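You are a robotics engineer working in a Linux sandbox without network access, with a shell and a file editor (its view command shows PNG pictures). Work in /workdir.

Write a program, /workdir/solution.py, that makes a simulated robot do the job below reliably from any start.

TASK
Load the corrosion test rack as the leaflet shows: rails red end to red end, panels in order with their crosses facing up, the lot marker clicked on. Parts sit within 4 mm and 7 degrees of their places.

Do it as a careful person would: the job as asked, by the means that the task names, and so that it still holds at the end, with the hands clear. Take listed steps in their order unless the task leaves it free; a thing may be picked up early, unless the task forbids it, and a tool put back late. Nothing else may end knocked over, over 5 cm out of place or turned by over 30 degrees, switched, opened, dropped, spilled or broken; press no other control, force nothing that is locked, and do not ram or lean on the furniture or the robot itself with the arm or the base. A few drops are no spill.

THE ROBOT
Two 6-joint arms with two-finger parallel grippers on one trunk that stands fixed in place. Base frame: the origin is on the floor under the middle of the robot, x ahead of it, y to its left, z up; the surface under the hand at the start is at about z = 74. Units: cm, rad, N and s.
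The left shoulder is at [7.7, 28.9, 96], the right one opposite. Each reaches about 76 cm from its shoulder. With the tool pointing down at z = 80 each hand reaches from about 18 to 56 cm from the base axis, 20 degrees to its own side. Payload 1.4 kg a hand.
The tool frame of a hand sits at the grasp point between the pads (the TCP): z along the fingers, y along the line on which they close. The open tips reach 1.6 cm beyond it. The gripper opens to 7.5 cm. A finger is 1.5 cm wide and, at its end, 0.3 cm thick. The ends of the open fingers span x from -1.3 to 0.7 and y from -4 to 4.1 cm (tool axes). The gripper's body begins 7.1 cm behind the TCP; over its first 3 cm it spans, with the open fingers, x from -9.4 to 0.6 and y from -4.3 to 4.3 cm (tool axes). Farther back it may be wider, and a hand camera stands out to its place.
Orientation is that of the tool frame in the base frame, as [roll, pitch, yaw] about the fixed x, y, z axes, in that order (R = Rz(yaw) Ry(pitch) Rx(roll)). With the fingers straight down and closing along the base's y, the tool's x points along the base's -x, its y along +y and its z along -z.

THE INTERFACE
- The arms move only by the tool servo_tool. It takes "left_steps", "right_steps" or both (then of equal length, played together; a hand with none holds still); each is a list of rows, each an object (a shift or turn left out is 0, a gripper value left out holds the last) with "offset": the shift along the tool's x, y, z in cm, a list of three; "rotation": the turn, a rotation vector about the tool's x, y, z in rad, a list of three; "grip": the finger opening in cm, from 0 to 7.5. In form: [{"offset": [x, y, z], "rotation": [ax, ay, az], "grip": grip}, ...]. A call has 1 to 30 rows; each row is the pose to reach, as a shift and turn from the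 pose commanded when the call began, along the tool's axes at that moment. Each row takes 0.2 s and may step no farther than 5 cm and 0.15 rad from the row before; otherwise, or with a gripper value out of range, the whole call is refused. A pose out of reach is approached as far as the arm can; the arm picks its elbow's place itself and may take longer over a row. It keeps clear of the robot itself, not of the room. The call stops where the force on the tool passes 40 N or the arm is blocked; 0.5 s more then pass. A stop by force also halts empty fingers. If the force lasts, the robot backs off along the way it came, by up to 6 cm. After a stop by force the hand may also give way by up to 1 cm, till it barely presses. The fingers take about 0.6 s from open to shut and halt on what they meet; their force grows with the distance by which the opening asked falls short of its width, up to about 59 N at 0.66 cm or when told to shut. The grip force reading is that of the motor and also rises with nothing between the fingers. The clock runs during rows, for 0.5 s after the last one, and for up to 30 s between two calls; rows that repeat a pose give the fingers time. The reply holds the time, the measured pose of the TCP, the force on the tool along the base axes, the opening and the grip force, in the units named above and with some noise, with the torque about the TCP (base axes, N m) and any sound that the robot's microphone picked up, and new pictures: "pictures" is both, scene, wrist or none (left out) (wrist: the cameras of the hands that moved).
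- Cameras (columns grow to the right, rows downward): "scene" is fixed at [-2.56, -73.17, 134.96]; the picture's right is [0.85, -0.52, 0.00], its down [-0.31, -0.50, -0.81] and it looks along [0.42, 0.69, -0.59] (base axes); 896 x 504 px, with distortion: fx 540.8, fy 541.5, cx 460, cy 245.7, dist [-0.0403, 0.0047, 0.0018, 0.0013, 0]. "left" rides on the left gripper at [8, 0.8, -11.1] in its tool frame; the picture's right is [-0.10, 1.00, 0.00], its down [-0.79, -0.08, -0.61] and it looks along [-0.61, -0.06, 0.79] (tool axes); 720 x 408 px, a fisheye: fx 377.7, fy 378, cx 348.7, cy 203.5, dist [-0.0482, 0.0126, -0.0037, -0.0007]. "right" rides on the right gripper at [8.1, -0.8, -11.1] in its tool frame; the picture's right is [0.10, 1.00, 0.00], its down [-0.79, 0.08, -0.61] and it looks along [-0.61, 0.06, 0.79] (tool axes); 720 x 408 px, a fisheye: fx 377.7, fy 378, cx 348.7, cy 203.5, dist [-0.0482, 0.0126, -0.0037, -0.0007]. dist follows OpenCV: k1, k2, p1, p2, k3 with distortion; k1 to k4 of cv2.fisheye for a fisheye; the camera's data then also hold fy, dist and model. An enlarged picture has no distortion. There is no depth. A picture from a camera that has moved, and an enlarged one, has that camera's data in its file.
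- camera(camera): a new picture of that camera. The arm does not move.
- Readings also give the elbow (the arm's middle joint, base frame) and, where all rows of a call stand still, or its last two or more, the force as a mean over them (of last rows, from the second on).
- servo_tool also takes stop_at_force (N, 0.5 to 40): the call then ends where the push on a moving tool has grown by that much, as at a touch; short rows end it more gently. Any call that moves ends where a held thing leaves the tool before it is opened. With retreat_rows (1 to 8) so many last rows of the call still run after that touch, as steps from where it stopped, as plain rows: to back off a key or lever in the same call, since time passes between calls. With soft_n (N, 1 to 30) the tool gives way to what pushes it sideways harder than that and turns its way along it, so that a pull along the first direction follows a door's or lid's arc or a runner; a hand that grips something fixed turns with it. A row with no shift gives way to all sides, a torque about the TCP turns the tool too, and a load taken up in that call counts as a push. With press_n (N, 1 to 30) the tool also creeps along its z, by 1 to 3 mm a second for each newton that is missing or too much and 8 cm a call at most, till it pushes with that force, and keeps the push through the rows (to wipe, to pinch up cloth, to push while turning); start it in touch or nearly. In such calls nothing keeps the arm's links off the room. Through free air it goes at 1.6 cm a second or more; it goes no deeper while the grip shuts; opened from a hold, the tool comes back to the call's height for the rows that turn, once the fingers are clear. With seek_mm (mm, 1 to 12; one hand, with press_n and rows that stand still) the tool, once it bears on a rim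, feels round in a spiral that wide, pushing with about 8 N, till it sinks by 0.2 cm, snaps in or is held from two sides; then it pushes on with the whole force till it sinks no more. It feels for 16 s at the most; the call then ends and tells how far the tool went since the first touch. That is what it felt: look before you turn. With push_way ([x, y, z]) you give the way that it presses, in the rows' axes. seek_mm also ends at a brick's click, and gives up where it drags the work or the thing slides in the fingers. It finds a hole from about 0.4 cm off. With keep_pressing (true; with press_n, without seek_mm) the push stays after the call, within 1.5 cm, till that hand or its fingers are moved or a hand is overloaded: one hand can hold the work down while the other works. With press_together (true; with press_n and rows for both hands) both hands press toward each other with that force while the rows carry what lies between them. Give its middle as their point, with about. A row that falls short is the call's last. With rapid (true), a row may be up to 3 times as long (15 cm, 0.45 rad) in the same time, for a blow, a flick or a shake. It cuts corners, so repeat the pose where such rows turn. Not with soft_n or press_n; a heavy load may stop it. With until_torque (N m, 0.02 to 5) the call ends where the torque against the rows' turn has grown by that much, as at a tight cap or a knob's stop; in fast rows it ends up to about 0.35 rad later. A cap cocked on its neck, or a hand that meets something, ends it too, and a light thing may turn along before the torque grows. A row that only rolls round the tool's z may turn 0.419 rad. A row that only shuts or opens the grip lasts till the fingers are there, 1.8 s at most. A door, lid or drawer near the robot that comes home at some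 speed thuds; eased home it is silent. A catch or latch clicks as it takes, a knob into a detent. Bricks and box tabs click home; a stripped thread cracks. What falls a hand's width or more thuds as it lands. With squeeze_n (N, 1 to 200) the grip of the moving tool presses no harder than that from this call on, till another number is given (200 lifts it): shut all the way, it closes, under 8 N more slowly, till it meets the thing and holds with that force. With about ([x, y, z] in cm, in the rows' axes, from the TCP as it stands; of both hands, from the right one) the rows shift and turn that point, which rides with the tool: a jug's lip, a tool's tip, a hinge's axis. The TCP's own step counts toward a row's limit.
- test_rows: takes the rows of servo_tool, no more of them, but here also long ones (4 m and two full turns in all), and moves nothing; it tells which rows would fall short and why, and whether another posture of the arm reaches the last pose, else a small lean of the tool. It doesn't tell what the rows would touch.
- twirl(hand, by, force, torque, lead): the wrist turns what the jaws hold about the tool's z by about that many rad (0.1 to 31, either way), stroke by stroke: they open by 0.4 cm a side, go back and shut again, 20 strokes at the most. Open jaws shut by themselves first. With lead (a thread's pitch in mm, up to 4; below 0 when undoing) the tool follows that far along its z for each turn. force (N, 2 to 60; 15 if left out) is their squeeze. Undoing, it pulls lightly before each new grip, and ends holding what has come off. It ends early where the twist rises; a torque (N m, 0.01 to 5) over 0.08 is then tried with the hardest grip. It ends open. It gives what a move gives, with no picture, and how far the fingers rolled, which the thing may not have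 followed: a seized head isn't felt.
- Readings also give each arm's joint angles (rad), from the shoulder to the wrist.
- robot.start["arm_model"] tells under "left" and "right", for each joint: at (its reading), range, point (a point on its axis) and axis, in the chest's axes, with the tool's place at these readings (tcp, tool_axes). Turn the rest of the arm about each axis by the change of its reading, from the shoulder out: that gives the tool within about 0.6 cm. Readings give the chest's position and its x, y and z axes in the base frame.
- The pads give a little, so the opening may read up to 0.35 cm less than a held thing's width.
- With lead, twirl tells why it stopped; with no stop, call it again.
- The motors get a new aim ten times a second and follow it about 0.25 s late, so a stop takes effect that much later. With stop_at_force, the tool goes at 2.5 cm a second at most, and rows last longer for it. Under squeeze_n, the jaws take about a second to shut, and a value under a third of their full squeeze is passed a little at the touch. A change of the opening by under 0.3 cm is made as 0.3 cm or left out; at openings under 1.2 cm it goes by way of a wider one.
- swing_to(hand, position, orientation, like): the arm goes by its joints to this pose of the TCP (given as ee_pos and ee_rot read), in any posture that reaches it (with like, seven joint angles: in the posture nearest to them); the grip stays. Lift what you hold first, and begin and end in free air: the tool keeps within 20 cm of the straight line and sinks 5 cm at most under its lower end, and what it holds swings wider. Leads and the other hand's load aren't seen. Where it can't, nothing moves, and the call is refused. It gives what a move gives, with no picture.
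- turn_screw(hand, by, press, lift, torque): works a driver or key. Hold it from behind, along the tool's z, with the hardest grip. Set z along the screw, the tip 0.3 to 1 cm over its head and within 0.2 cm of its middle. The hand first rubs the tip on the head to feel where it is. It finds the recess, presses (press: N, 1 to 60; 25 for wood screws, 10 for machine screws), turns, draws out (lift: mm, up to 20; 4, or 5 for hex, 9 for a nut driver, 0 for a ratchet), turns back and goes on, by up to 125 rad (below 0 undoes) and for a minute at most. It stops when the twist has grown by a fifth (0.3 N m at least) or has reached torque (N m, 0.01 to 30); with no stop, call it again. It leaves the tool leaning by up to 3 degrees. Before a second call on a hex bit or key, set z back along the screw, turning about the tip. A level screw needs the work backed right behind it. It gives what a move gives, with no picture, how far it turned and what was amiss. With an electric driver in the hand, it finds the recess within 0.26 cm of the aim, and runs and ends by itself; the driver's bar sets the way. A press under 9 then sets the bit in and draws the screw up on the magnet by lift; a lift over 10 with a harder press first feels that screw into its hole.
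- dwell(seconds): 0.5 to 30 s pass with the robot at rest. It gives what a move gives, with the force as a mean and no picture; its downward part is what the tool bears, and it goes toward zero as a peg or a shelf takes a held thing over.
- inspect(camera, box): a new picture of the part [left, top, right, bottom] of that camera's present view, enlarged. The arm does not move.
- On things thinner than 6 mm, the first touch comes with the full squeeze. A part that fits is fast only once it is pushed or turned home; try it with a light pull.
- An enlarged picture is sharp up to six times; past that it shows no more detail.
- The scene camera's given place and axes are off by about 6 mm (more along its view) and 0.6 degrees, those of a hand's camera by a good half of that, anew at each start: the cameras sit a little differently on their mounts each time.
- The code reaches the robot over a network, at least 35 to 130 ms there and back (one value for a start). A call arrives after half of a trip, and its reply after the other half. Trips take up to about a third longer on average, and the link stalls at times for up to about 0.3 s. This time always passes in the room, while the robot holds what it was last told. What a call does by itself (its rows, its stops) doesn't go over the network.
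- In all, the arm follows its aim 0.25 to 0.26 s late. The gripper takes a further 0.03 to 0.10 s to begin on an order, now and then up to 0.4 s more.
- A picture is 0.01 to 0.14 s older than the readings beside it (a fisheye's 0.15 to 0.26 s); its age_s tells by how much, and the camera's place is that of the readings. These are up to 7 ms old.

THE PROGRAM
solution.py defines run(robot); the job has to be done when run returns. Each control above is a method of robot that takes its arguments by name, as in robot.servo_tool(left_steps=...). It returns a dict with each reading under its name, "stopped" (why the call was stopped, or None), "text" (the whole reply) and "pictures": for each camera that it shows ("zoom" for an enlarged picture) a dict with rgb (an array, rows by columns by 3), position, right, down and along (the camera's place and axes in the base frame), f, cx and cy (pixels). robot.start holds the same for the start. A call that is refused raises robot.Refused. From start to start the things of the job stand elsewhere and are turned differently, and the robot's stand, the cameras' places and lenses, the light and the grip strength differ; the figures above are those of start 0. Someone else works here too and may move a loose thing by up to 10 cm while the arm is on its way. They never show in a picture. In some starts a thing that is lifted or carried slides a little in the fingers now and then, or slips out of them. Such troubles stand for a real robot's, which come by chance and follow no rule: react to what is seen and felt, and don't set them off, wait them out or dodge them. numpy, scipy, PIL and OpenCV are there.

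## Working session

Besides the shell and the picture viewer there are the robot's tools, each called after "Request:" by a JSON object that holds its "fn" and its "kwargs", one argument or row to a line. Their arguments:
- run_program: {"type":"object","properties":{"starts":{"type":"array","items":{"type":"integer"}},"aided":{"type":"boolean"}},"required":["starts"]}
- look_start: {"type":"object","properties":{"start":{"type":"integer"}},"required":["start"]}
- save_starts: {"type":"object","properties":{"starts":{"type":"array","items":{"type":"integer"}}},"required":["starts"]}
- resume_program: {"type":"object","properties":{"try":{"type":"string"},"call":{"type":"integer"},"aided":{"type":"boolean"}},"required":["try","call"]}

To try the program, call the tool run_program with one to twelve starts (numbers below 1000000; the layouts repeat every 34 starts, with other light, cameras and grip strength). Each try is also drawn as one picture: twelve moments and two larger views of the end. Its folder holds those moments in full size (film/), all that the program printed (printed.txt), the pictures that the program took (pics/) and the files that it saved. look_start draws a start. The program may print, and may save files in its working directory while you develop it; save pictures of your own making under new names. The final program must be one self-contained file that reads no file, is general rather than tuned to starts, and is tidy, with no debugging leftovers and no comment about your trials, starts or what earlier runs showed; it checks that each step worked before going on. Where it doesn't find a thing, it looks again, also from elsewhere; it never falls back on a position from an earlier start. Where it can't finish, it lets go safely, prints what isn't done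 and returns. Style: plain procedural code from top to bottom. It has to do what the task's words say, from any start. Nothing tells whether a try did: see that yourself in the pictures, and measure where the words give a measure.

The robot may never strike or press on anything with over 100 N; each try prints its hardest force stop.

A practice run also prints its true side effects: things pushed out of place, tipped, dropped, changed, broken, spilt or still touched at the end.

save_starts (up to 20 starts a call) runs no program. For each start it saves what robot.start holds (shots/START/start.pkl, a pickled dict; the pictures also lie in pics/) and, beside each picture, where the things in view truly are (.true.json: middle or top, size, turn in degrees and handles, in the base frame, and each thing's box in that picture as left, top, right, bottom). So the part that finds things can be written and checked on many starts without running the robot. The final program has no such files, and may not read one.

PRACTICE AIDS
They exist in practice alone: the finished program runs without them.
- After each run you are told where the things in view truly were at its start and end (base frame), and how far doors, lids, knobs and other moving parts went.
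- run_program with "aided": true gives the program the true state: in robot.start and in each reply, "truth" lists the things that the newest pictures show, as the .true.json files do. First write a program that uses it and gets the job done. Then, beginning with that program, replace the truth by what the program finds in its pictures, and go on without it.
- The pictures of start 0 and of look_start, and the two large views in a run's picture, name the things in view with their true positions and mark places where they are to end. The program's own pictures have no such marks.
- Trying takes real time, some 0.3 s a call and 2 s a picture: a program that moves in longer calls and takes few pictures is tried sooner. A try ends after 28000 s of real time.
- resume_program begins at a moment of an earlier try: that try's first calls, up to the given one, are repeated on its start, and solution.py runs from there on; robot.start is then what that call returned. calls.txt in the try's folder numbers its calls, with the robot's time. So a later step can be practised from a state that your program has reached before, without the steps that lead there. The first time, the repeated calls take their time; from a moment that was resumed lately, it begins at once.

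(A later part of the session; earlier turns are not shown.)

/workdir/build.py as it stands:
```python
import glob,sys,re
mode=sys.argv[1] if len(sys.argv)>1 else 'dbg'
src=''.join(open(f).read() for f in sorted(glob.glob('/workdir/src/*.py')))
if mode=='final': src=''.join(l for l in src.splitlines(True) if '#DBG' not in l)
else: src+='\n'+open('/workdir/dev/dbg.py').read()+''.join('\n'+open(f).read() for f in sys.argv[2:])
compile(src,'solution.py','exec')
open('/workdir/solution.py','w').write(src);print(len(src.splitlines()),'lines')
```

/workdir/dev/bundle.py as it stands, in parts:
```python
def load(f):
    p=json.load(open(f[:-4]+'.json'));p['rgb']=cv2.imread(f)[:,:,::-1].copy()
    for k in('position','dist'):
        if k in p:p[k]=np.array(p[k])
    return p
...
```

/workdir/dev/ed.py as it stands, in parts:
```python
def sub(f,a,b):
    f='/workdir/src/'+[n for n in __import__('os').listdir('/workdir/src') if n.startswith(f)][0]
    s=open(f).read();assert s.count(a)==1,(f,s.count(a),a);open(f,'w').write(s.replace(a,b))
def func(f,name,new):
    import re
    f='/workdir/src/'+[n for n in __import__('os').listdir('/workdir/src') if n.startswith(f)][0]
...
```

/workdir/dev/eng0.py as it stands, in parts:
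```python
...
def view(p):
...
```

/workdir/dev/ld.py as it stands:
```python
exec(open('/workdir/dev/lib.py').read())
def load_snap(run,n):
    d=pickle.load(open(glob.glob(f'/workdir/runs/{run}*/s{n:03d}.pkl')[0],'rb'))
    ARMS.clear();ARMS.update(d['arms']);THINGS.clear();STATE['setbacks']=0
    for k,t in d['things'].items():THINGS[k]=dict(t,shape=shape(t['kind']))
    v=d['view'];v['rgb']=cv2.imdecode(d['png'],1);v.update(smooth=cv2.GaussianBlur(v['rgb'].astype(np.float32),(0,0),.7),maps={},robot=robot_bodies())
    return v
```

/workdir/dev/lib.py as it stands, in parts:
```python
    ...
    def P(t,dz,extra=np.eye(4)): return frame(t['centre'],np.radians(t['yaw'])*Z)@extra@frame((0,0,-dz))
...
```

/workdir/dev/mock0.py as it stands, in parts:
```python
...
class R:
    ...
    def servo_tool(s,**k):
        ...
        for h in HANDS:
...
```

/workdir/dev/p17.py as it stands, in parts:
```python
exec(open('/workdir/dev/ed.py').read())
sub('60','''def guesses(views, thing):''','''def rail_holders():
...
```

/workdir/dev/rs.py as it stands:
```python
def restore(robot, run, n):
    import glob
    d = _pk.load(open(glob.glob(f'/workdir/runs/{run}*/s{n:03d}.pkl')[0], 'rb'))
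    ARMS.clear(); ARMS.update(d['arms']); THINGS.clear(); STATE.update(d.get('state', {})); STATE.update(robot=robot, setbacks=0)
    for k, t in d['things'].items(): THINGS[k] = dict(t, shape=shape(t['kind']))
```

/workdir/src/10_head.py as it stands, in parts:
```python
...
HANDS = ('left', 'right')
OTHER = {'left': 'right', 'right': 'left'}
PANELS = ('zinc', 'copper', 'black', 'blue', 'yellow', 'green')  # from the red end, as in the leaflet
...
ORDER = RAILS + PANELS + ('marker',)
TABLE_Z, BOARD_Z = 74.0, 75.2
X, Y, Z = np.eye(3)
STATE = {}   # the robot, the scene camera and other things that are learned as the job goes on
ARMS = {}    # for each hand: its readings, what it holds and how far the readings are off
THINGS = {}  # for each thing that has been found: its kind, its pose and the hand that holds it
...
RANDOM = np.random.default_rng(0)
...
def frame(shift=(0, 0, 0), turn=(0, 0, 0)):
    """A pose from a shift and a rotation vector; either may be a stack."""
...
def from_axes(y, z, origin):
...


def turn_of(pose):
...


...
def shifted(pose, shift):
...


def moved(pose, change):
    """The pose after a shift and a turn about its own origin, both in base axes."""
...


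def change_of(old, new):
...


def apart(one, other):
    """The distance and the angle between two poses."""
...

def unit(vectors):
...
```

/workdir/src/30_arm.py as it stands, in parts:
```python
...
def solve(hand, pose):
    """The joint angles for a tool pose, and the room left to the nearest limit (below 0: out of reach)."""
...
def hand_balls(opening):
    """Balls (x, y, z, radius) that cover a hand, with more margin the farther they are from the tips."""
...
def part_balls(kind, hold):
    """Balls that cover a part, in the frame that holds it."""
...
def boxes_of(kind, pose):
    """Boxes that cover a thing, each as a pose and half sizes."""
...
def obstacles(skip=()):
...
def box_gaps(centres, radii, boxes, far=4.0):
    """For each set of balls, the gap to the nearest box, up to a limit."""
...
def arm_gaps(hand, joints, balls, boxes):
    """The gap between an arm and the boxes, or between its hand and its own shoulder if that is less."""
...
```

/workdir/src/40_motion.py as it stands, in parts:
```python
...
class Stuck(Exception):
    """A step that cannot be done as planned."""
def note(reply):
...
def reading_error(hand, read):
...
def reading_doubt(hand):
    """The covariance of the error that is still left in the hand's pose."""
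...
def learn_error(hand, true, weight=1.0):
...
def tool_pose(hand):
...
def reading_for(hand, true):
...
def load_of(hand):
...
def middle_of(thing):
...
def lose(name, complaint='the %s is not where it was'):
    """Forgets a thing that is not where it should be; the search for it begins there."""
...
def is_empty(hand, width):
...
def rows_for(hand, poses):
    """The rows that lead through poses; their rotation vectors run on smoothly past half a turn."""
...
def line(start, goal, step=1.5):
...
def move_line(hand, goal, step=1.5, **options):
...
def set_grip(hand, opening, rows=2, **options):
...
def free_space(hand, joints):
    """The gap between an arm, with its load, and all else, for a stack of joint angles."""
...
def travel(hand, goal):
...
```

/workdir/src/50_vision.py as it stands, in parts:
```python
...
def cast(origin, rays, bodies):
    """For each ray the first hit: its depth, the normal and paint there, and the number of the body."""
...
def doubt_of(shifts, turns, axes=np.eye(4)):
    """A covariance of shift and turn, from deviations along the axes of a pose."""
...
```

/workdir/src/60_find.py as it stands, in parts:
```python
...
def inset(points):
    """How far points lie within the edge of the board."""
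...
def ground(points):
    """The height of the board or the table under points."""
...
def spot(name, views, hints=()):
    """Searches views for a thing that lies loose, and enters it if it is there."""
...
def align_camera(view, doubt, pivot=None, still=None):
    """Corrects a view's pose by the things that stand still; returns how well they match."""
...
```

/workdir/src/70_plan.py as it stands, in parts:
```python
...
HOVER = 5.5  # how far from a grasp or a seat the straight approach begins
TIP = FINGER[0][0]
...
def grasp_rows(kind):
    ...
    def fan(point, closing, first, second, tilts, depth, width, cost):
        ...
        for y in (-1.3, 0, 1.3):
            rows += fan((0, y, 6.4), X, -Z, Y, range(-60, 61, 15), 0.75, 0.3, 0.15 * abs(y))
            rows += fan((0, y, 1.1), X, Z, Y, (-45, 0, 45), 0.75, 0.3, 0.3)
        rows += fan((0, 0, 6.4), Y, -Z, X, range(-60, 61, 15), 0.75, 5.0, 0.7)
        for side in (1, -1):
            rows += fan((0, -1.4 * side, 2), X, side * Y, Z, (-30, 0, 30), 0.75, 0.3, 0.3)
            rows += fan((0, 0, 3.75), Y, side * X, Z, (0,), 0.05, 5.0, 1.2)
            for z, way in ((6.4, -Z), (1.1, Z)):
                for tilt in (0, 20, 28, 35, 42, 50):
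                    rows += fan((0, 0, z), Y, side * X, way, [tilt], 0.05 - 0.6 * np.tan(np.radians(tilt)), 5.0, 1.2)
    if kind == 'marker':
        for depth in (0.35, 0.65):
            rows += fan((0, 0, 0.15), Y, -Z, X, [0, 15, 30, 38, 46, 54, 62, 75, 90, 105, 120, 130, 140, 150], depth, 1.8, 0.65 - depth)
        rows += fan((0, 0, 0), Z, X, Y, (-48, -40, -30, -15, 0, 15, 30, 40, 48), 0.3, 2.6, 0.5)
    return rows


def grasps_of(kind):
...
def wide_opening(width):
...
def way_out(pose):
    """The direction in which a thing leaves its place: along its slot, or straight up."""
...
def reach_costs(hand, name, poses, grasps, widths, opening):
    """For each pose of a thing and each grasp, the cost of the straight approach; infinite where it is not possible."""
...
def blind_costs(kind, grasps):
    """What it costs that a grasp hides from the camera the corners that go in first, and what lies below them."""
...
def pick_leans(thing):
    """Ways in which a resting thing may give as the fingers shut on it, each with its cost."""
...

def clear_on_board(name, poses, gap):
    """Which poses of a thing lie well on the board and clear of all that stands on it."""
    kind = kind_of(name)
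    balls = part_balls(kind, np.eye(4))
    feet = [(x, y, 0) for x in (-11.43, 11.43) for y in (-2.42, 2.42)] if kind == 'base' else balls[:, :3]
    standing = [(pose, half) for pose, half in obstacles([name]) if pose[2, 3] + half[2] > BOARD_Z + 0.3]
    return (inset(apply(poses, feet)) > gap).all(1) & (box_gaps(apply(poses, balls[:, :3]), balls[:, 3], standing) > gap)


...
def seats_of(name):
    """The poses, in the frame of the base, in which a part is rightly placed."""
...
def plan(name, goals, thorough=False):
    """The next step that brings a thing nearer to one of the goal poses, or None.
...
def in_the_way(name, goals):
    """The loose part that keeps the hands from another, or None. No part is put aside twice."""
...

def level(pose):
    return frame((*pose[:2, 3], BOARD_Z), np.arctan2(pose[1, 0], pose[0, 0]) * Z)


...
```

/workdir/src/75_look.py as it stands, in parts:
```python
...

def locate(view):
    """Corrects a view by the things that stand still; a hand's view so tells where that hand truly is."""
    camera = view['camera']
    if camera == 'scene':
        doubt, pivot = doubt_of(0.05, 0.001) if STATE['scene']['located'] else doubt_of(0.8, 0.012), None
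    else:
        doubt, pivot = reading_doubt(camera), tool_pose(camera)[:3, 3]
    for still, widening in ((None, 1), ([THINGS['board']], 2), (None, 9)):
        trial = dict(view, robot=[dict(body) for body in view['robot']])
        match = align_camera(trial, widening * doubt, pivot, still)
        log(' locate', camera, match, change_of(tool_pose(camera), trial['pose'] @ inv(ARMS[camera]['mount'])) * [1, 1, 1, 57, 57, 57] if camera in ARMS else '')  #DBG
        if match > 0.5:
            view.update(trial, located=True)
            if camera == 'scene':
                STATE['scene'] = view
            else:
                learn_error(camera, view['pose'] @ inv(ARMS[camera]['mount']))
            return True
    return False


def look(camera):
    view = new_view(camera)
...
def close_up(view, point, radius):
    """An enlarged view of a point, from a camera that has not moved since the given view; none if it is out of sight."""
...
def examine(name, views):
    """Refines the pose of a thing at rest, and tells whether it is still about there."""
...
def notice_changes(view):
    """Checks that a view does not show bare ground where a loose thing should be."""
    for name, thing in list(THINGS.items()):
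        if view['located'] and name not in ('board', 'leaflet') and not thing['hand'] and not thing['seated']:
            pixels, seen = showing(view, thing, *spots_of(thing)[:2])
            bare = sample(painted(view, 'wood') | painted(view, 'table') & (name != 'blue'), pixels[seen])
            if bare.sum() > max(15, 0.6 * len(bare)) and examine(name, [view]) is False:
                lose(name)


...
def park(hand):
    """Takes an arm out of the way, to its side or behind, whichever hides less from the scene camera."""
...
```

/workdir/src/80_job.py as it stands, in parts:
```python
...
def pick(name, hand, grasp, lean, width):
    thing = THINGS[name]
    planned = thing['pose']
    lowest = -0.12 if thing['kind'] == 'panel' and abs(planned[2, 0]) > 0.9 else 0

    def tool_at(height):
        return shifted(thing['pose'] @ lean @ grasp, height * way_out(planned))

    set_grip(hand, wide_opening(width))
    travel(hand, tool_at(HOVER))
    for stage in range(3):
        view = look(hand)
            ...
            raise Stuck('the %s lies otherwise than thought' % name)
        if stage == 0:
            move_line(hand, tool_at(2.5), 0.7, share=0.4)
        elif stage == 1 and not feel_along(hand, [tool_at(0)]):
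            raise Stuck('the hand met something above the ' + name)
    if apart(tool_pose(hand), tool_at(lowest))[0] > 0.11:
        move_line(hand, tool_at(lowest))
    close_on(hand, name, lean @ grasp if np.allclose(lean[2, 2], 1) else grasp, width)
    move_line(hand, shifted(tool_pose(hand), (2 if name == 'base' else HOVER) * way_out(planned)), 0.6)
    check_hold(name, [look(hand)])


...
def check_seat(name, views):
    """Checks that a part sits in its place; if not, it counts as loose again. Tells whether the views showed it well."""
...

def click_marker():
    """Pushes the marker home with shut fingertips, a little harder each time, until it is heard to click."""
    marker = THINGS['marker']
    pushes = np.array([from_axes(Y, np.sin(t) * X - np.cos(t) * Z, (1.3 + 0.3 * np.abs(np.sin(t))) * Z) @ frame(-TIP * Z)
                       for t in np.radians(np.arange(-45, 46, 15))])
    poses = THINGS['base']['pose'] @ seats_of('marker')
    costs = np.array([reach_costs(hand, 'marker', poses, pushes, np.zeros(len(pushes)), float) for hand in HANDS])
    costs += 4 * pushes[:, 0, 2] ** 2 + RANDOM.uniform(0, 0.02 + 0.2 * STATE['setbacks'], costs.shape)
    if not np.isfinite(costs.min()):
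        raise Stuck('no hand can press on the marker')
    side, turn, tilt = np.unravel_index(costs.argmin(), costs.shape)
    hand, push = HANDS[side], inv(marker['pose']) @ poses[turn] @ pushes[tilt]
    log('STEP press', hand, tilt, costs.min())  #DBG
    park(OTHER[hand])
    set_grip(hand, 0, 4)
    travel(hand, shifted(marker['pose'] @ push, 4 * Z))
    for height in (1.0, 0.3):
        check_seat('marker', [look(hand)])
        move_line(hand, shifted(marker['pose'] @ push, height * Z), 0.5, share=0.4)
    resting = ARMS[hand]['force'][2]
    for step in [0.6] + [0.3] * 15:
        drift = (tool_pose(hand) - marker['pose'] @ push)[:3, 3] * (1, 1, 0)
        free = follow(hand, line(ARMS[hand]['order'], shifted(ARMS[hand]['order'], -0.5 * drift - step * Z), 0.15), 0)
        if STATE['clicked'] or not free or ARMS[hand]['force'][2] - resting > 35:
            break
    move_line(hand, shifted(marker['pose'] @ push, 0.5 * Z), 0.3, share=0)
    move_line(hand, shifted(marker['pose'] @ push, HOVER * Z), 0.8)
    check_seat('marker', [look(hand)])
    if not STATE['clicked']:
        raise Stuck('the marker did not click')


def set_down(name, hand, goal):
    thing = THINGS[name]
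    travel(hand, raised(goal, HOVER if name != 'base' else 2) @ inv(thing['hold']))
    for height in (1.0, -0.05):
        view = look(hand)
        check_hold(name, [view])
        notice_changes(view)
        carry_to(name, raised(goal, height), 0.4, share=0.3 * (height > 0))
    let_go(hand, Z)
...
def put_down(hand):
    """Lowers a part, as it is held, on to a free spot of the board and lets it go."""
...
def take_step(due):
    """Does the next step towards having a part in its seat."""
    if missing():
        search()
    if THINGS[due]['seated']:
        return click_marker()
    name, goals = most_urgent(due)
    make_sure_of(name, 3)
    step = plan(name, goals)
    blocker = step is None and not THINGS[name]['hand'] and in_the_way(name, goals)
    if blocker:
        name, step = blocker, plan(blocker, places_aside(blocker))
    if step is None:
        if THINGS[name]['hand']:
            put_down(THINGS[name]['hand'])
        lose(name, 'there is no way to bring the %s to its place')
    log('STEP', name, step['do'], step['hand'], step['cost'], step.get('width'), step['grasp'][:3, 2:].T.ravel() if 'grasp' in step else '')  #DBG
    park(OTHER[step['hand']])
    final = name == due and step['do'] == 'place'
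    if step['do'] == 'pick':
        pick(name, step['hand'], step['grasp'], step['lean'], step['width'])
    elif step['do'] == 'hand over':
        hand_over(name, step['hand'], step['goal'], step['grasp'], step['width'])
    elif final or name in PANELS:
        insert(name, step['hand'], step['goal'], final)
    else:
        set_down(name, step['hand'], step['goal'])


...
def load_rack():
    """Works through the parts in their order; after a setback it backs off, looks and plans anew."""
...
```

```bash
cd /workdir; cat > dev/x27.py <<'EOF'
exec(open('/workdir/dev/ld.py').read())
for n in (4,5,6):
    v=load_snap('027_start89',6); 
    if n<6:
        d=pickle.load(open(glob.glob(f'/workdir/runs/027_start89*/s{n+1:03d}.pkl')[0],'rb'));ARMS.update(d['arms']) if n==4 else None
    name='first rail';th=THINGS[name];grasps,widths,costs=grasps_of('rail');leans,lc=pick_leans(th)
    if n==5: continue
    print('snap',n,th['pose'][:3,3],'model',ARMS['right']['model'].round(1))
    for hand in HANDS:
        c=reach_costs(hand,name,th['pose']@leans,grasps,widths,wide_opening)
        pl=reach_costs(hand,name,THINGS['base']['pose']@seats_of(name),grasps,widths,release_opening).min(0)+blind_costs('rail',grasps)
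        for l in range(len(leans)):
            tot=c[l]+lc[l]+costs+pl
            for k in np.argsort(c[l]+costs)[:2]:
              if np.isfinite(c[l,k]):
                T=th['pose']@leans[l]@grasps[k];P=shifted(T,Z*np.array([[0],[2.5],[5.5]]))
                j,room=solve(hand,reading_for(hand,P));print(hand,l,grasps[k][:3,2:].T.ravel(),'c %.2f tot %.2f'%(c[l,k],tot[k]),'room',room,solve(hand,reading_for(hand,P[2]))[1].round(2),'true',solve(hand,P)[1],j[0])
EOF
python3 dev/x27.py; ./sm 027 89:5 89:6
```

```text
snap 4 [ 62.73 -14.    75.2 ] model [-0.7 -0.5 -0.3 -1.1 -2.   1.5 -1.   0.2 -0.3  0.8 -0.1  1.3  0.2 -0.7 -0.7 -0.2 -1.   0.2 -0.7 -0.6 -1.5 -0.1]
right 3 [ 0.71  0.   -0.71  2.62  0.    2.45] c 0.46 tot inf room [0.18 0.16 0.11] 0.11 true [0.22 0.2  0.15] [ 0.21  1.24  0.77  0.76  0.94 -1.32]
right 3 [ 0.26  0.   -0.97 -2.86  0.    2.64] c 0.94 tot inf room [0.08 0.06 0.01] -0.0 true [0.19 0.17 0.12] [0.1  1.32 0.59 1.06 1.37 1.62]
snap 6 [ 62.73 -14.    75.2 ] model [-0.8 -0.5 -0.3 -1.1 -2.   1.5 -1.   0.3 -0.1  0.8 -0.1  1.3  0.2 -0.8 -0.7 -0.2 -1.   0.2 -0.7 -0.6 -1.5 -0.1]
right 3 [ 0.71  0.   -0.71  2.62  0.    2.45] c 0.45 tot inf room [0.19 0.16 0.12] 0.12 true [0.22 0.2  0.15] [ 0.21  1.23  0.78  0.76  0.94 -1.32]
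right 3 [ 0.26  0.   -0.97 -5.76  0.    2.64] c 0.62 tot inf room [0.13 0.09 0.03] 0.03 true [0.14 0.11 0.05] [ 0.22  1.23  0.68  1.    1.44 -1.39]
```

View /workdir/my/m.png

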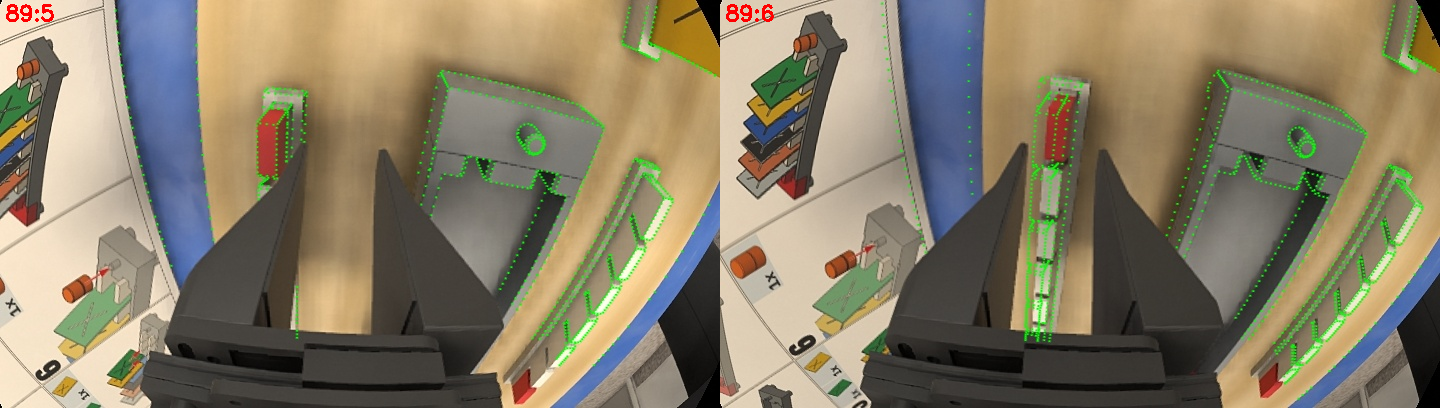

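```bash
cd /workdir; cat > dev/x27.py <<'EOF'
exec(open('/workdir/dev/ld.py').read())
def log(*a,**k): print(*[round(float(x),2) if isinstance(x,(float,np.floating)) else x for x in a])
v=load_snap('027_start89',6); name='first rail';hand='right'
examine(name,[v]);th=THINGS[name]
STATE['setbacks']=1
p=plan(name,THINGS['base']['pose']@seats_of(name));print(p['hand'],p['cost'],p['grasp'][:3,2:].T.ravel(),p['lean'][1,2])
goal=shifted(th['pose']@p['lean']@p['grasp'],HOVER*way_out(th['pose']))
print(solve(hand,goal)); r=goal
for k in range(5):
    r=moved(goal,-reading_error(hand,r));print(k,solve(hand,r),change_of(goal,r))
print(free_space(hand,solve(hand,goal)[0][None]))
EOF
python3 dev/x27.py
```

```text
  match first rail edges 0.6 0.72 263 colours 0.69 49 [-0.44 -0.63 -0.08 -1.61  0.79 -0.53]
right 4.469952607641617 [ 0.    0.   -1.   -8.47  0.    2.66] 0.19866933079506124
(array([ 0.23,  1.36,  0.24,  1.37,  1.64, -1.33]), np.float64(-0.03311789924301039))
0 (array([ 0.25,  1.35,  0.24,  1.4 ,  1.72, -1.37]), np.float64(-0.04730085999693472)) [-0.26 -0.13  0.89 -0.09  0.01  0.05]
1 (array([ 0.25,  1.35,  0.24,  1.4 ,  1.72, -1.37]), np.float64(-0.05114312667827932)) [-0.24 -0.08  0.96 -0.09  0.01  0.05]
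2 (array([ 0.25,  1.35,  0.24,  1.4 ,  1.72, -1.37]), np.float64(-0.05055350636651355)) [-0.25 -0.08  0.95 -0.09  0.01  0.05]
3 (array([ 0.25,  1.35,  0.24,  1.4 ,  1.72, -1.37]), np.float64(-0.05054324305920943)) [-0.25 -0.08  0.95 -0.09  0.01  0.05]
4 (array([ 0.25,  1.35,  0.24,  1.4 ,  1.72, -1.37]), np.float64(-0.050546244324760896)) [-0.25 -0.08  0.95 -0.09  0.01  0.05]
[3.64]
```

```bash
cd /workdir; cat > dev/p18.py <<'EOF'
exec(open('/workdir/dev/ed.py').read())
sub('80','''    planned = thing['pose']
    lowest''','''    planned, way = thing['pose'], way_out(thing['pose'] @ lean)
    lowest''')
sub('80','lean @ grasp, height * way_out(planned))','lean @ grasp, height * way)')
sub('80',"else HOVER) * way_out(planned)), 0.6)","else HOVER) * way), 0.6)")
func('75','locate','''
def locate(view):
    """Corrects a view by the things that stand still; a hand's view so tells where that hand truly is."""
    camera, best = view['camera'], (0.5, None)
    if camera == 'scene':
        doubt, pivot = doubt_of(0.05, 0.001) if STATE['scene']['located'] else doubt_of(0.8, 0.012), None
    else:
        doubt, pivot = reading_doubt(camera), tool_pose(camera)[:3, 3]
    for still, widening, handicap in ((None, 1, 0), (None, 9, 0.02), ([THINGS['board']], 2, 0.08)):
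        if best[0] < 0.62:
            trial = dict(view, robot=[dict(body) for body in view['robot']])
            match = align_camera(trial, widening * doubt, pivot, still)
            log(' locate', camera, match, change_of(tool_pose(camera), trial['pose'] @ inv(ARMS[camera]['mount'])) * [1, 1, 1, 57, 57, 57] if camera in ARMS else '')  #DBG
            best = max(best, (match - handicap, trial), key=lambda result: result[0])
    if best[1]:
        view.update(best[1], located=True)
        if camera == 'scene':
            STATE['scene'] = view
        else:
            learn_error(camera, view['pose'] @ inv(ARMS[camera]['mount']))
    return view['located']
''')
EOF
python3 dev/p18.py; ./ev 027 63 12 1 2 | cut -c1-200;  ./ev 027 92 6 0 1 2| cut -c1-200; ./ev 027 39 8 | cut -c1-200
```

```text
  match yellow edges 0.85 0.86 91 [-0.01 -0. -0. 0. -0.01 0.18]
578.2 s91r
  match yellow edges 0.89 0.9 91 [-0.01 0.01 0. -0. -0. -0.16]
585.4 s92r
  match yellow edges 0.9 0.91 91 [-0.01 0.01 0. -0. -0. -0.06]
  closing yellow [ 0. 0.12 0.13 -0.02 -0.15 0.49]
591.6 s93r
  match yellow edges 0.79 0.8 74 [ 0.02 0.02 0.01 0.06 -0.13 0.04]
  hold yellow [-0.01 -0.01 0.12 0.11 -0.21 -0.08] spread 0.36 1
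  ACC yellow [-0.03 0.05 0.01] tool [-0.05 0.03 0.01]
  STEP yellow place right 0.25 None
  servo right 23 F [ 0. -0.5 -1.5] op 0.0 lag [ -5.14 -17.52 0.97 10.98 21.63 68.85] TEXT stopped in row 6 (right hand): the held thing left the tool; the commanded pose is now the measured one
  SETBACK the yellow is not where it was 

  guess yellow [ 38.29 -37.41 75.2 ] [0. 0. 1.] edges 0.19 colours 0.86
607.2 s97sz
  match yellow edges 0.76 0.8 150 [ 0.02 0.02 -0. -0.01 0.01 0.04]
611.5 s98r
611.5 s99rz
  match yellow edges 0.84 0.82 127 [-0. 0. -0.01 0. 0.02 0.07]
613.7 s100r
613.7 s101rz
  match yellow edges 0.81 0.84 126 [ 0.01 0. -0.01 0. 0.01 -0.03]
617.4 s102r
617.4 s103rz
  match yellow edges 0.81 0.84 119 [ 0. 0.01 -0.01 -0. 0.01 0.09]
  SETBACK there is no way to bring the yellow to its place 

  hold copper [ 0.01 -0.02 0.01 0.01 0.15 -0.08] spread 0.34 1
  ACC copper [-0.04 0.14 0.07] tool [ 0.14 -0.02 -0.08]
339.1 s57r
346.8 s58r
353.5 s59r
  closing copper [ 0.11 0.08 -0.18 -0.17 0.5 0.17]
  SETBACK no clear way for the left hand 

  ACC copper [-0.05 0.05 -0.03] tool [-0.07 -0. -0.03]
  inserted [-0.09 -0.08 -0.02] [-0.28 0.42 -0.27]
399.5 s65r
399.5 s66sz
  match copper edges 0.8 0.81 253 [ 0.08 0.07 -0.03 0.37 0.11 -0. ]
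  seat check copper True [ 0.08 0.04 -0.04] 0.38 spread 0.09 2
  SETBACK there is no way to bring the black to its place 

410.0 s67s
  search ['black'] [75.1 -7.96 78.2 ]
410.0 s68sz
417.0 s69r
417.0 s70sz
  match black edges 0.91 0.92 112 [ 0. 0.03 0. -0.01 0. -0.32]
  SETBACK there is no way to bring the black to its place 

  hold blue [-0.01 0.01 0.07 -0.02 -0.18 0.05] spread 0.37 1
  ACC blue [ 0. 0.04 -0.01] tool [0.04 0. 0. ]
  STEP blue place left 0.15 None
475.0 s77l
  match blue edges 0.84 0.84 74 [ 0. -0. 0. -0.03 -0.01 -0. ]
  hold blue [-0.02 0.01 0.07 0.01 -0.18 0.05] spread 0.49 1
  ACC blue [ 0.05 -0.07 -0.07] tool [-0.03 -0.04 0.09]
  match yellow edges 0.35 0.43 49 [-0.1 0.04 -0. 0.1 -0.07 -1.71]
  SETBACK the yellow is not where it was 

487.4 s79sz
491.4 s80r
  STEP blue place left 0.15 None
507.5 s81l
  match blue edges 0.79 0.8 74 [-0.01 -0.01 0. -0.03 0.04 -0. ]
  hold blue [-0.02 0.01 0.07 0.04 -0.15 0.03] spread 0.36 1
  ACC blue [ 0.03 0.04 -0.17] tool [0.01 0.09 0.15]
  match yellow edges 0.39 0.46 51 [-0.11 0.04 -0. 0.17 -0.05 -2.53]
  SETBACK the yellow is not where it was 
```

```bash
cd /workdir; ./sm 027 63:98 63:101 39:77 39:81; cat > dev/x28.py <<'EOF'
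exec(open('/workdir/dev/ld.py').read())
v=load_snap('027_start92',70); STATE['put aside']=[]
name='black';goals=THINGS['base']['pose']@seats_of(name)
for n in PANELS+('marker',):print(n,THINGS[n]['pose'][:3,3],THINGS[n]['seated'])
print(plan(name,goals))
print(in_the_way(name,goals))
THINGS.pop('yellow')
grasps,widths,costs=grasps_of('panel');hand='right'
T=THINGS[name]['pose']@grasps;path=shifted(T[:,None],Z*np.array([[0],[2.5],[5.5]]))
j,room=solve(hand,path);rr=solve(hand,reading_for(hand,path.reshape(-1,4,4)))[1].reshape(room.shape)
for k in np.argsort(-room.min(1))[:8]:print(grasps[k][:3,2:].T.ravel(),widths[k],room[k],rr[k],arm_gaps(hand,j[k],hand_balls(wide_opening(widths[k])),obstacles([name])))
EOF
python3 dev/x28.py
```

```text
zinc [ 47.98 -13.24  78.14] True
copper [ 45.98 -11.14  78.14] True
black [75.1  -7.97 75.2 ] False
blue [37.8  19.85 75.2 ] False
yellow [ 65.13 -17.8   75.2 ] False
green [38.41  9.24 75.2 ] False
marker [ 72.34 -24.1   76.11] False
None
None
[ 1.    0.    0.   -1.41  0.    6.4 ] 5.0 [0.3  0.34 0.38] [0.41 0.45 0.49] [-4.   -2.9  -1.12]
[ 1.    0.    0.   -1.41  0.    3.75] 5.0 [0.23 0.29 0.35] [0.34 0.4  0.46] [-6.65 -4.15 -3.01]
[ 1.    0.    0.   -1.41  0.    1.1 ] 5.0 [0.16 0.23 0.3 ] [0.27 0.34 0.41] [-9.3 -6.8 -3.8]
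[ 0.94  0.   -0.34 -1.53  0.    6.96] 5.0 [0.14 0.14 0.12] [0.24 0.24 0.22] [-0.94  1.29  4.  ]
[ 0.88  0.   -0.47 -1.53  0.    7.21] 5.0 [-0.04 -0.06 -0.09] [ 0.05  0.04 -0.  ] [1.39 3.71 4.  ]
[ 0.87  0.   -0.5  -0.61  0.    6.76] 5.0 [-0.17 -0.19 -0.22] [-0.07 -0.09 -0.13] [1.51 3.74 4.  ]
[ 0.94  0.    0.34 -1.53  0.    0.54] 5.0 [-0.22 -0.11  0.01] [-0.11 -0.    0.12] [-12.44 -10.5   -7.96]
[ 0.82  0.   -0.57 -1.5   0.    7.45] 5.0 [-0.24 -0.27 -0.32] [-0.15 -0.18 -0.23] [3.93 4.   4.  ]
```

View /workdir/my/m.png

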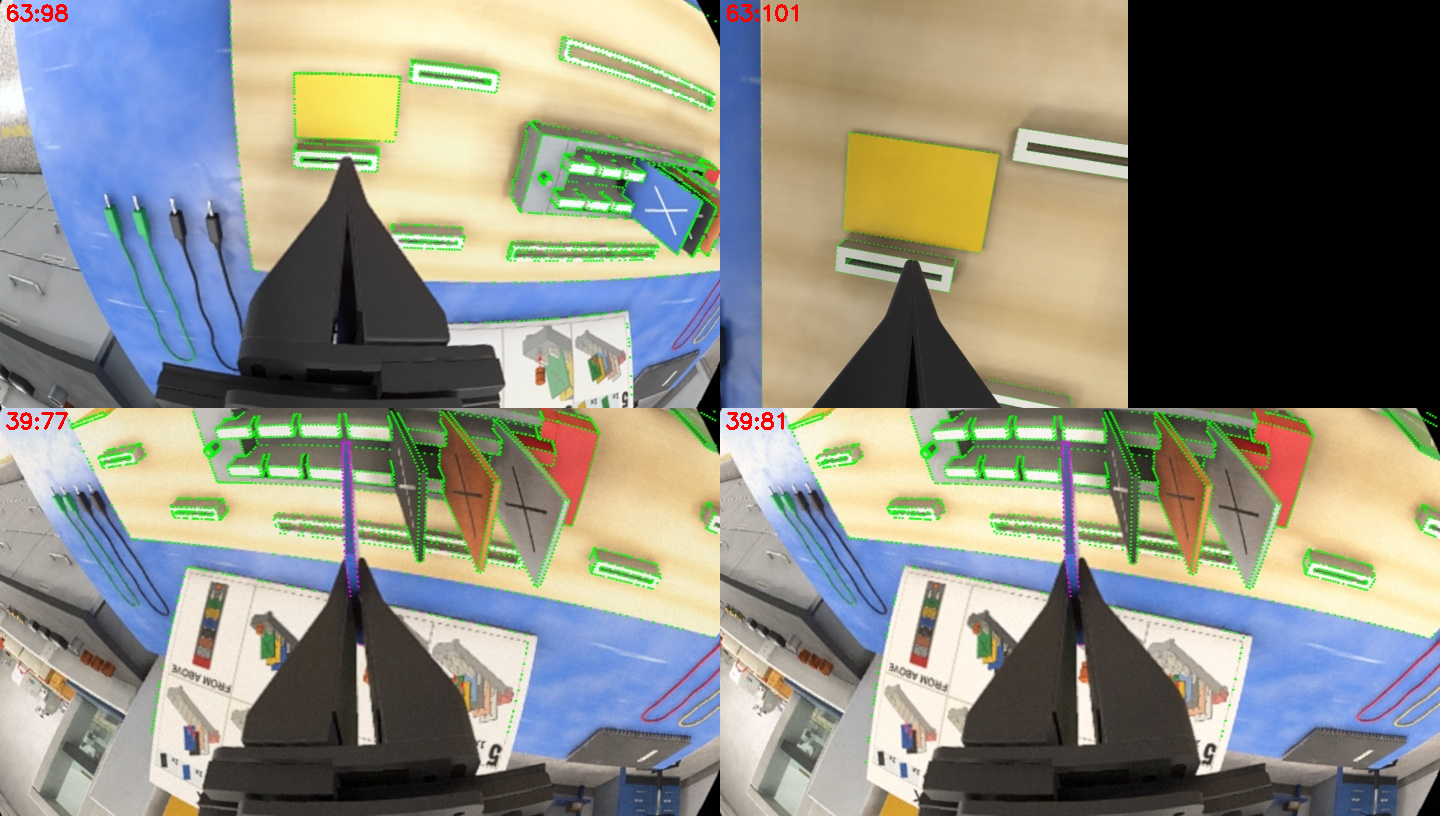

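```bash
cd /workdir; for f in $(grep -l "left the tool" runs/*/log.txt); do echo "== $f"; grep -n "left the tool\|STEP\|SETBACK\|closing" $f | grep -B3 -A5 "left the tool" | cut -c1-150 | sed 's/servo \(\w*\) \([0-9]*\) F.*TEXT/servo \1 \2/' | grep -v "^--" | cut -d: -f2- | awk '{print substr($0,1,90)}'; done 2>/dev/null | head -90
```

```text
== runs/016_start26/log.txt
 289.7 SETBACK the fingers missed the second rail
 292.5 STEP second rail pick right 3.57 0.8 [ 0.26  0.   -0.97 -2.86  0.    2.64]
 306.1 closing second rail [ 0.04  0.3   0.1   5.39 -0.19  1.37]
 310.7   servo right 10 stopped in row 3 (right hand): the held thing lef
 310.7 SETBACK the second rail is not where it was
== runs/018_start26/log.txt
 325.6 STEP blue place left 0.13 None 
 352.2 STEP yellow pick right 0.42 0.3 [ 0.    0.26 -0.97  0.   -0.18  7.09]
 381.4 closing yellow [-0.06  0.    0.13 -0.09 -0.16  0.02]
 385.7   servo right 10 stopped in row 8 (right hand): the held thing lef
 385.7 SETBACK the yellow is not where it was
 403.8 STEP yellow pick right 0.46 0.3 [ 0.    0.26 -0.97  0.   -0.18  7.09]
 424.0 closing yellow [-0.07  0.08  0.03 -0.07 -0.2  -0.1 ]
 428.8 STEP yellow place right 0.22 None 
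 462.9 STEP green pick left 0.38 0.3 [ 0.    0.26 -0.97  0.   -0.18  7.09]
== runs/018_start3/log.txt
  16.4 STEP first rail pick right 2.72 0.8 [ 0.26  0.   -0.97 -8.65  0.    2.64]
  57.5 closing first rail [  0.    -0.49   0.1  -10.9   -0.05   2.87]
  62.0   servo right 10 stopped in row 11 (right hand): the held thing le
  62.0 SETBACK the first rail is not where it was
  69.5 SETBACK no clear way for the right hand
  76.5 SETBACK there is no way to bring the first rail to its place
  97.2 SETBACK there is no way to bring the first rail to its place
 112.0 SETBACK there is no way to bring the first rail to its place
== runs/021_start68/log.txt
 153.3 STEP second rail pick right 0.85 0.8 [ 0.    0.   -1.    6.01  0.    2.66]
 183.4 closing second rail [ 0.04  0.08  0.07  0.03  0.27 -0.03]
 188.2 STEP second rail place right 0.34 None 
 190.4   servo right 13 stopped in row 4 (right hand): the held thi
 190.4 SETBACK the second rail is not where it was
 201.1 STEP second rail pick right 0.92 0.8 [ 0.    0.   -1.    6.01  0.    2.66]
 217.7 closing second rail [-0.02  0.04  0.09 -0.16  0.09  0.23]
 222.9 STEP second rail place right 0.34 None 
 271.5 STEP zinc pick right 0.48 0.3 [ 0.    0.5  -0.87  0.   -0.35  7.01]
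== runs/027_start63/log.txt
 557.4 STEP yellow pick right 0.44 0.3 [ 0.    0.26 -0.97  0.   -0.18  7.09]
 586.8 closing yellow [ 0.    0.12  0.13 -0.02 -0.15  0.49]
 591.6 STEP yellow place right 0.25 None 
 593.9   servo right 23 stopped in row 6 (right hand): the held thi
 593.9 SETBACK the yellow is not where it was
 617.4 SETBACK there is no way to bring the yellow to its place
 640.5 SETBACK there is no way to bring the yellow to its place
 663.2 SETBACK there is no way to bring the yellow to its place
 684.8 SETBACK there is no way to bring the yellow to its place
```

```bash
cd /workdir; grep -n " 61[0-9]\.[0-9] s" runs/027_start63/calls.txt | tail -4; cat > dev/x29.py <<'EOF'
def run(robot):
    restore(robot, '027_start63', 103); STATE['put aside']=[]
    note(robot.start)
    name,hand='yellow','right';thing=THINGS[name]
    top=middle_of(thing)+0.15*Z
    goal=from_axes(Y,-Z,top+TIP*Z)
    print(solve(hand,goal)[1], middle_of(thing))
    set_grip(hand,1.5,3)
    travel(hand,shifted(goal,4*Z))
    for h in (1.0,0.3):
        examine(name,[look(hand)])
        move_line(hand,shifted(goal,h*Z),0.5,share=0.4)
    for force,d in ((2,(-1.5,0,0)),(5,(-1.5,0,0)),(5,(0,-1.5,0))):
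        f0=ARMS[hand]['force'].copy()
        before=middle_of(thing);t0=tool_pose(hand)[:3,3]
        r=note(robot.servo_tool(right_steps=[{}]*3,press_n=force)); print('press',r['text'][-300:] if force==2 else '',ARMS[hand]['force'],tool_pose(hand)[:3,3]-goal[:3,3])
        R=ARMS[hand]['read'][:3,:3]
        r=note(robot.servo_tool(right_steps=[dict(offset=(R.T@np.array(d)*k/6).tolist()) for k in range(1,7)],press_n=force)); print('drag',ARMS[hand]['force'],tool_pose(hand)[:3,3]-t0)
        ARMS[hand]['order']=ARMS[hand]['read']
        thing['pose']=shifted(thing['pose'],(tool_pose(hand)[:3,3]-t0)*(1,1,0))
        move_line(hand,shifted(tool_pose(hand),0.8*Z),0.4)
        v=look(hand);print(spot(name,[v],[thing['pose']]));thing=THINGS[name];print('moved',middle_of(thing)-before,turn_of(thing['pose']))
EOF
python3 build.py dbg dev/rs.py dev/x29.py
```

```text
400:400 614.6 s test_rows
401:401 617.4 s servo_tool
402:402 617.5 s camera
403:403 617.7 s inspect
2194 lines
```

Request:
{"fn": "resume_program", "kwargs": {
  "try": "027_start63",
  "call": 403
}}

```text
start 63: the program ran to its end; ended at 641 s after 19 calls; force stops 0; side effects: none; picture: runs/028_start63/film.png
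truly, at the start (base frame, cm): panel rack base middle [41.5, -9.0, 77.4], turned -90.0 degrees; slotted rail middle [32.0, -9.0, 76.7], turned -90.0 degrees; slotted rail middle [58.6, -10.3, 74.4], turned 98.0 degrees; zinc plated test panel middle [42.5, -36.0, 78.9], turned 180.0 degrees; copper plated test panel middle [49.5, 10.0, 78.9], turned 0.0 degrees; black oxide test panel middle [49.5, -28.0, 78.9], turned 180.0 degrees; blue painted test panel middle [42.5, 18.0, 78.9], turned 180.0 degrees; yellow painted test panel middle [35.5, -28.0, 78.9], turned 0.0 degrees; green painted test panel middle [35.5, 10.0, 78.9], turned 180.0 degrees; lot marker middle [27.7, -39.2, 76.1], turned 73.0 degrees; corrosion test kit board middle [39.5, -9.0, 75.3], turned -90.0 degrees; red banana plug middle [50.2, 29.5, 74.6], turned -90.0 degrees; red banana plug middle [50.2, 33.5, 74.6], turned -90.0 degrees; yellow banana plug middle [50.2, 38.0, 74.6], turned -90.0 degrees; yellow banana plug middle [50.2, 42.0, 74.6], turned -90.0 degrees
truly, at the end (base frame, cm): panel rack base middle [41.5, -9.0, 77.4], turned -90.0 degrees; slotted rail middle [43.0, -9.1, 78.2], turned -90.0 degrees; slotted rail middle [39.9, -9.1, 78.2], turned -90.0 degrees; zinc plated test panel middle [41.5, -0.8, 81.5], turned -90.0 degrees; copper plated test panel middle [41.6, -3.7, 81.5], turned -90.0 degrees; black oxide test panel middle [41.6, -6.6, 81.5], turned -90.0 degrees; blue painted test panel middle [41.3, -9.5, 81.5], turned -90.0 degrees; yellow painted test panel middle [38.0, -36.0, 75.3], turned -175.0 degrees; green painted test panel middle [35.5, 10.0, 78.9], turned 180.0 degrees; lot marker middle [27.7, -39.0, 76.1], turned 86.0 degrees; black banana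 plug middle [50.2, -47.5, 74.6], turned -90.0 degrees; black banana plug middle [50.2, -51.5, 74.6], turned -90.0 degrees; green banana plug middle [50.2, -56.0, 74.6], turned -90.0 degrees; corrosion test kit board middle [39.5, -9.0, 75.3], turned -90.0 degrees; green banana plug middle [50.2, -60.0, 74.6], turned -90.0 degrees; black test lead middle [65.6, -49.5, 74.3]
0.8921232906545962 [ 38.62 -35.97  75.34]
press g: 1.51
right_gripper_force: 0.1
right_joint angles: [-0.14, 0.648, 0.0, 1.848, 0.637, 1.59, -0.126]
right_elbow: [23.69, -32.5, 117.1]
right joints allow a turn about the tool's z of: [2.269, -1.92]
chest position: [-0.02, -0.01, 96.0]
chest axes: [[1.0, 0.0, 0.0], [0.0, 1.0, 0.0], [0.0, 0.0, 1.0]] [-1.1  0.   1.8] [ 0.17 -0.01  0.17]
drag [ 5.8 -1.1  7.4] [-0.48 -0.09 -0.26]
True
moved [-0.16 -0.04 -0.  ] [ 1.2   1.21 -1.2 ]
press  [-0.2  0.3  0.7] [-1.32  0.1   0.17]
drag [ 6.6  1.8 11.2] [-0.4  -0.05 -0.48]
True
moved [-0.4   0.2   0.02] [-1.25  1.18  1.25]
press  [0.5 0.4 0.7] [-2.85  0.26  0.11]
drag [-2.6  4.1  7.5] [-0.21 -0.97 -0.45]
True
moved [-0.17 -0.79 -0.  ] [-1.25  1.18  1.25]
```

```bash
cd /workdir; cat > dev/p19.py <<'EOF'
exec(open('/workdir/dev/ed.py').read())
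sub('70','''def level(pose):''','''def way_to_drag(name):
    """A short, clear shift that takes a lying part to where the fingers can get at it, or None."""
    thing = THINGS[name]
    grasps, widths, _ = grasps_of(thing['kind'])
    balls = part_balls(thing['kind'], thing['pose'])
    shifts = unit(RANDOM.normal(size=(300, 3)) * (1, 1, 0)) * RANDOM.uniform(2, 9, (300, 1))
    sweep = balls[:, :3] + shifts[:, None, None] * np.linspace(0, 1, 16)[:, None, None]
    gaps = box_gaps(sweep, balls[:, 3], standing_boxes(name, balls[:, 2].min()))
    level_ground = np.abs(inset(middle_of(thing) + shifts)) > 1.5
    level_ground &= ground(middle_of(thing) + shifts) <= ground(middle_of(thing))
    shifts = shifts[(gaps > min(gaps[0, 0] - 0.1, 0.2)).all(1) & (gaps[:, -1] > 1) & level_ground][:60]
    if not len(shifts):
        return None
    costs = np.min([reach_costs(hand, name, shifted(thing['pose'], shifts), grasps, widths, wide_opening) for hand in HANDS], (0, 2))
    costs += 0.2 * norm(shifts, axis=1) + 2 * (ground(middle_of(thing) + shifts) < ground(middle_of(thing)))
    return shifts[costs.argmin()] if np.isfinite(costs.min()) else None


def fingertips_on(name, points):
    """A hand, and its pose about a point, with which the shut fingertips can bear down on each of the points."""
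    turns = frame(turn=np.arange(24)[:, None] * np.pi / 12 * Z)
    slants = np.array([from_axes(Y, np.sin(t) * X - np.cos(t) * Z, 0.3 * np.abs(np.sin(t)) * Z) @ frame(-TIP * Z)
                       for t in np.radians(np.arange(-45, 46, 15))])
    costs = np.array([sum(reach_costs(hand, name, shifted(turns, point), slants, np.zeros(len(slants)), float) for point in points)
                      for hand in HANDS])
    costs += 4 * slants[:, 0, 2] ** 2 + RANDOM.uniform(0, 0.02 + 0.2 * STATE['setbacks'], costs.shape)
    if not np.isfinite(costs.min()):
        raise Stuck('no hand can press on the ' + name)
    side, turn, slant = np.unravel_index(costs.argmin(), costs.shape)
    log('STEP press', name, HANDS[side], slant, costs.min())  #DBG
    return HANDS[side], turns[turn] @ slants[slant]


def level(pose):''')
sub('70','''def clear_on_board(name, poses, gap):''','''def standing_boxes(name, height):
    """The obstacles to a thing that rise above a height."""
    return [(pose, half) for pose, half in obstacles([name]) if pose[2, 3] + half[2] > height]


def clear_on_board(name, poses, gap):''')
sub('70','''    standing = [(pose, half) for pose, half in obstacles([name]) if pose[2, 3] + half[2] > BOARD_Z + 0.3]
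''','''    standing = standing_boxes(name, BOARD_Z + 0.3)
''')
sub('70','''                for tilt in (0, 20, 28, 35, 42, 50):
                    rows += fan((0, 0, z), Y, side * X, way, [tilt], 0.05 - 0.6 * np.tan(np.radians(tilt)), 5.0, 1.2)
''','''                for tilt in (0, 20, 28, 35, 42, 50):
                    rows += fan((0, 0, z), Y, side * X, way, [tilt], 0.05 - 0.6 * np.tan(np.radians(tilt)), 5.0, 1.2)
            rows += fan((0, 0, 6.8), Y, side * X, -Z, (21, 24), 0.3, 5.0, 1.5)
''')
func('80','click_marker','''
def click_marker():
    """Pushes the marker home with shut fingertips, a little harder each time, until it is heard to click."""
    marker = THINGS['marker']
    hand, slant = fingertips_on('marker', [middle_of(marker) + 1.3 * Z])

    def tips_at(height):
        return shifted(slant, middle_of(marker) + (1.3 + height) * Z)

    park(OTHER[hand])
    set_grip(hand, 0, 4)
    travel(hand, tips_at(4))
    for height in (1.0, 0.3):
        check_seat('marker', [look(hand)])
        move_line(hand, tips_at(height), 0.5, share=0.4)
    resting = ARMS[hand]['force'][2]
    for step in [0.6] + [0.3] * 15:
        drift = (tool_pose(hand) - tips_at(0))[:3, 3] * (1, 1, 0)
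        free = follow(hand, line(ARMS[hand]['order'], shifted(ARMS[hand]['order'], -0.5 * drift - step * Z), 0.15), 0)
        if STATE['clicked'] or not free or ARMS[hand]['force'][2] - resting > 35:
            break
    move_line(hand, tips_at(0.5), 0.3, share=0)
    move_line(hand, tips_at(HOVER), 0.8)
    check_seat('marker', [look(hand)])
    if not STATE['clicked']:
        raise Stuck('the marker did not click')


def drag(name, shift):
    """Draws a lying part along under the fingertips."""
    thing = THINGS[name]
    middle = middle_of(thing)
    height = min(10 - cast(middle + 10 * Z + step, -Z[None], [thing])[0][0] for step in [0 * X]) 
    hand, slant = fingertips_on(name, [middle + height * Z, middle + height * Z + shift])
    park(OTHER[hand])
    set_grip(hand, 0, 4)
    travel(hand, shifted(slant, middle + (height + 4) * Z))
    for gap in (1.0, 0.3):
        if examine(name, [look(hand)]) is False:
            lose(name)
        move_line(hand, shifted(slant, middle_of(thing) + (height + gap) * Z), 0.5, share=0.4)
    start = tool_pose(hand)
    for step in (-0.9 * Z, shift + 0.5 * unit(shift) - 0.9 * Z):
        move_line(hand, shifted(start, step), 0.3, share=0, stop_at_force=25)
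    thing['pose'] = shifted(thing['pose'], (tool_pose(hand) - start)[:3, 3] * (1, 1, 0))
    log('dragged', shift, (tool_pose(hand) - start)[:3, 3], ARMS[hand]['force'])  #DBG
    for _ in range(2):
        move_line(hand, shifted(tool_pose(hand), 2.5 * Z), 0.8, share=0)
''')
sub('80',"height = min(10 - cast(middle + 10 * Z + step, -Z[None], [thing])[0][0] for step in [0 * X]) ","height = 1 / np.abs(thing['pose'][2, :3] / boxes_of(thing['kind'], thing['pose'])[0][1]).max()")
sub('80','''        if THINGS[name]['hand']:
            put_down(THINGS[name]['hand'])
''','''        if THINGS[name]['hand']:
            put_down(THINGS[name]['hand'])
        elif abs(THINGS[name]['pose'][2, 2]) < 0.7 or name == 'marker':
            drag(name)
''')
sub('80','''def drag(name, shift):
    """Draws a lying part along under the fingertips."""
    thing = THINGS[name]
''','''def drag(name):
    """Draws a lying part clear under the fingertips, if there is a way to."""
    thing, shift = THINGS[name], way_to_drag(name)
    if shift is None:
        return
''')
sub('75',"examine(name, [view]) is False:\n                lose(name)","examine(name, [view]) is False:\n                if not examine(name, close_up(STATE['scene'], middle_of(thing), 8)):\n                    lose(name)")
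EOF
python3 dev/p19.py; cat > dev/drop.py <<'EOF'
_follow = follow
_DR = dict(done=set(), gone=0, rng=None, at=None)
def follow(hand, path, share=0.1, **options):
    load = load_of(hand)
    if _DR['rng'] is None: _DR['rng'] = np.random.default_rng(int(abs(STATE['robot'].start['left_joint angles'][0]) * 1e3) + int(STATE['robot'].start['pictures']['scene']['rgb'].sum() % 1000) if STATE['robot'].start.get('pictures') else 1)
    if load and load != 'base' and load not in _DR['done'] and load in DROPS:
        if _DR['at'] is None: _DR['at'], _DR['gone'] = _DR['rng'].uniform(2.5, 16), 0
        here = ARMS[hand]['order']
        for k, pose in enumerate(path):
            _DR['gone'] += apart(here, pose)[0]; here = pose
            if _DR['gone'] > _DR['at']:
                rows = rows_for(hand, np.array(path[:k + 1] if k < 28 else path[:28]))
                for r in rows[-1:]: r['grip'] = min(7.5, THINGS[load]['width'] + 0.35)
                note(STATE['robot'].servo_tool(**{hand + '_steps': rows + rows[-1:] * 2}))
                ARMS[hand]['order'] = ARMS[hand]['read']
                set_grip(hand, THINGS[load]['width'] + 1.5, 4); set_grip(hand, 0, 4)
                log('DROP', load, _DR['at']); print('DROP', load, round(_DR['at'], 1))
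                _DR['done'].add(load); _DR['at'] = None
                if is_empty(hand, THINGS[load]['width']): lose(load)
                raise Stuck('still held')
    return _follow(hand, path, share, **options)
DROPS = set(ORDER)
EOF
python3 build.py dbg; python3 dev/x28.py | sed -n 8,9p; python3 dev/t10.py 24 21;  cat > dev/x29.py <<'EOF'
def run(robot):
    restore(robot, '027_start63', 103); STATE['put aside']=[]
    note(robot.start)
    try: load_rack()
    except Stuck as r: print('STOP', r)
EOF
python3 build.py dbg dev/rs.py dev/x29.py
```

```text
2226 lines
None
yellow
24 R0base2.5 Rf15~5 Lf15~11 Re70 Lf15>e90_Rf30 !!! Re45 Rf60 Re15 R38~11 8s
21 Rf15 Rf0~11 Rf45 Le40_Rf45 Re30_Rf30 Lf45 Rf30 Lf45 R90_R62 3s
2238 lines
```

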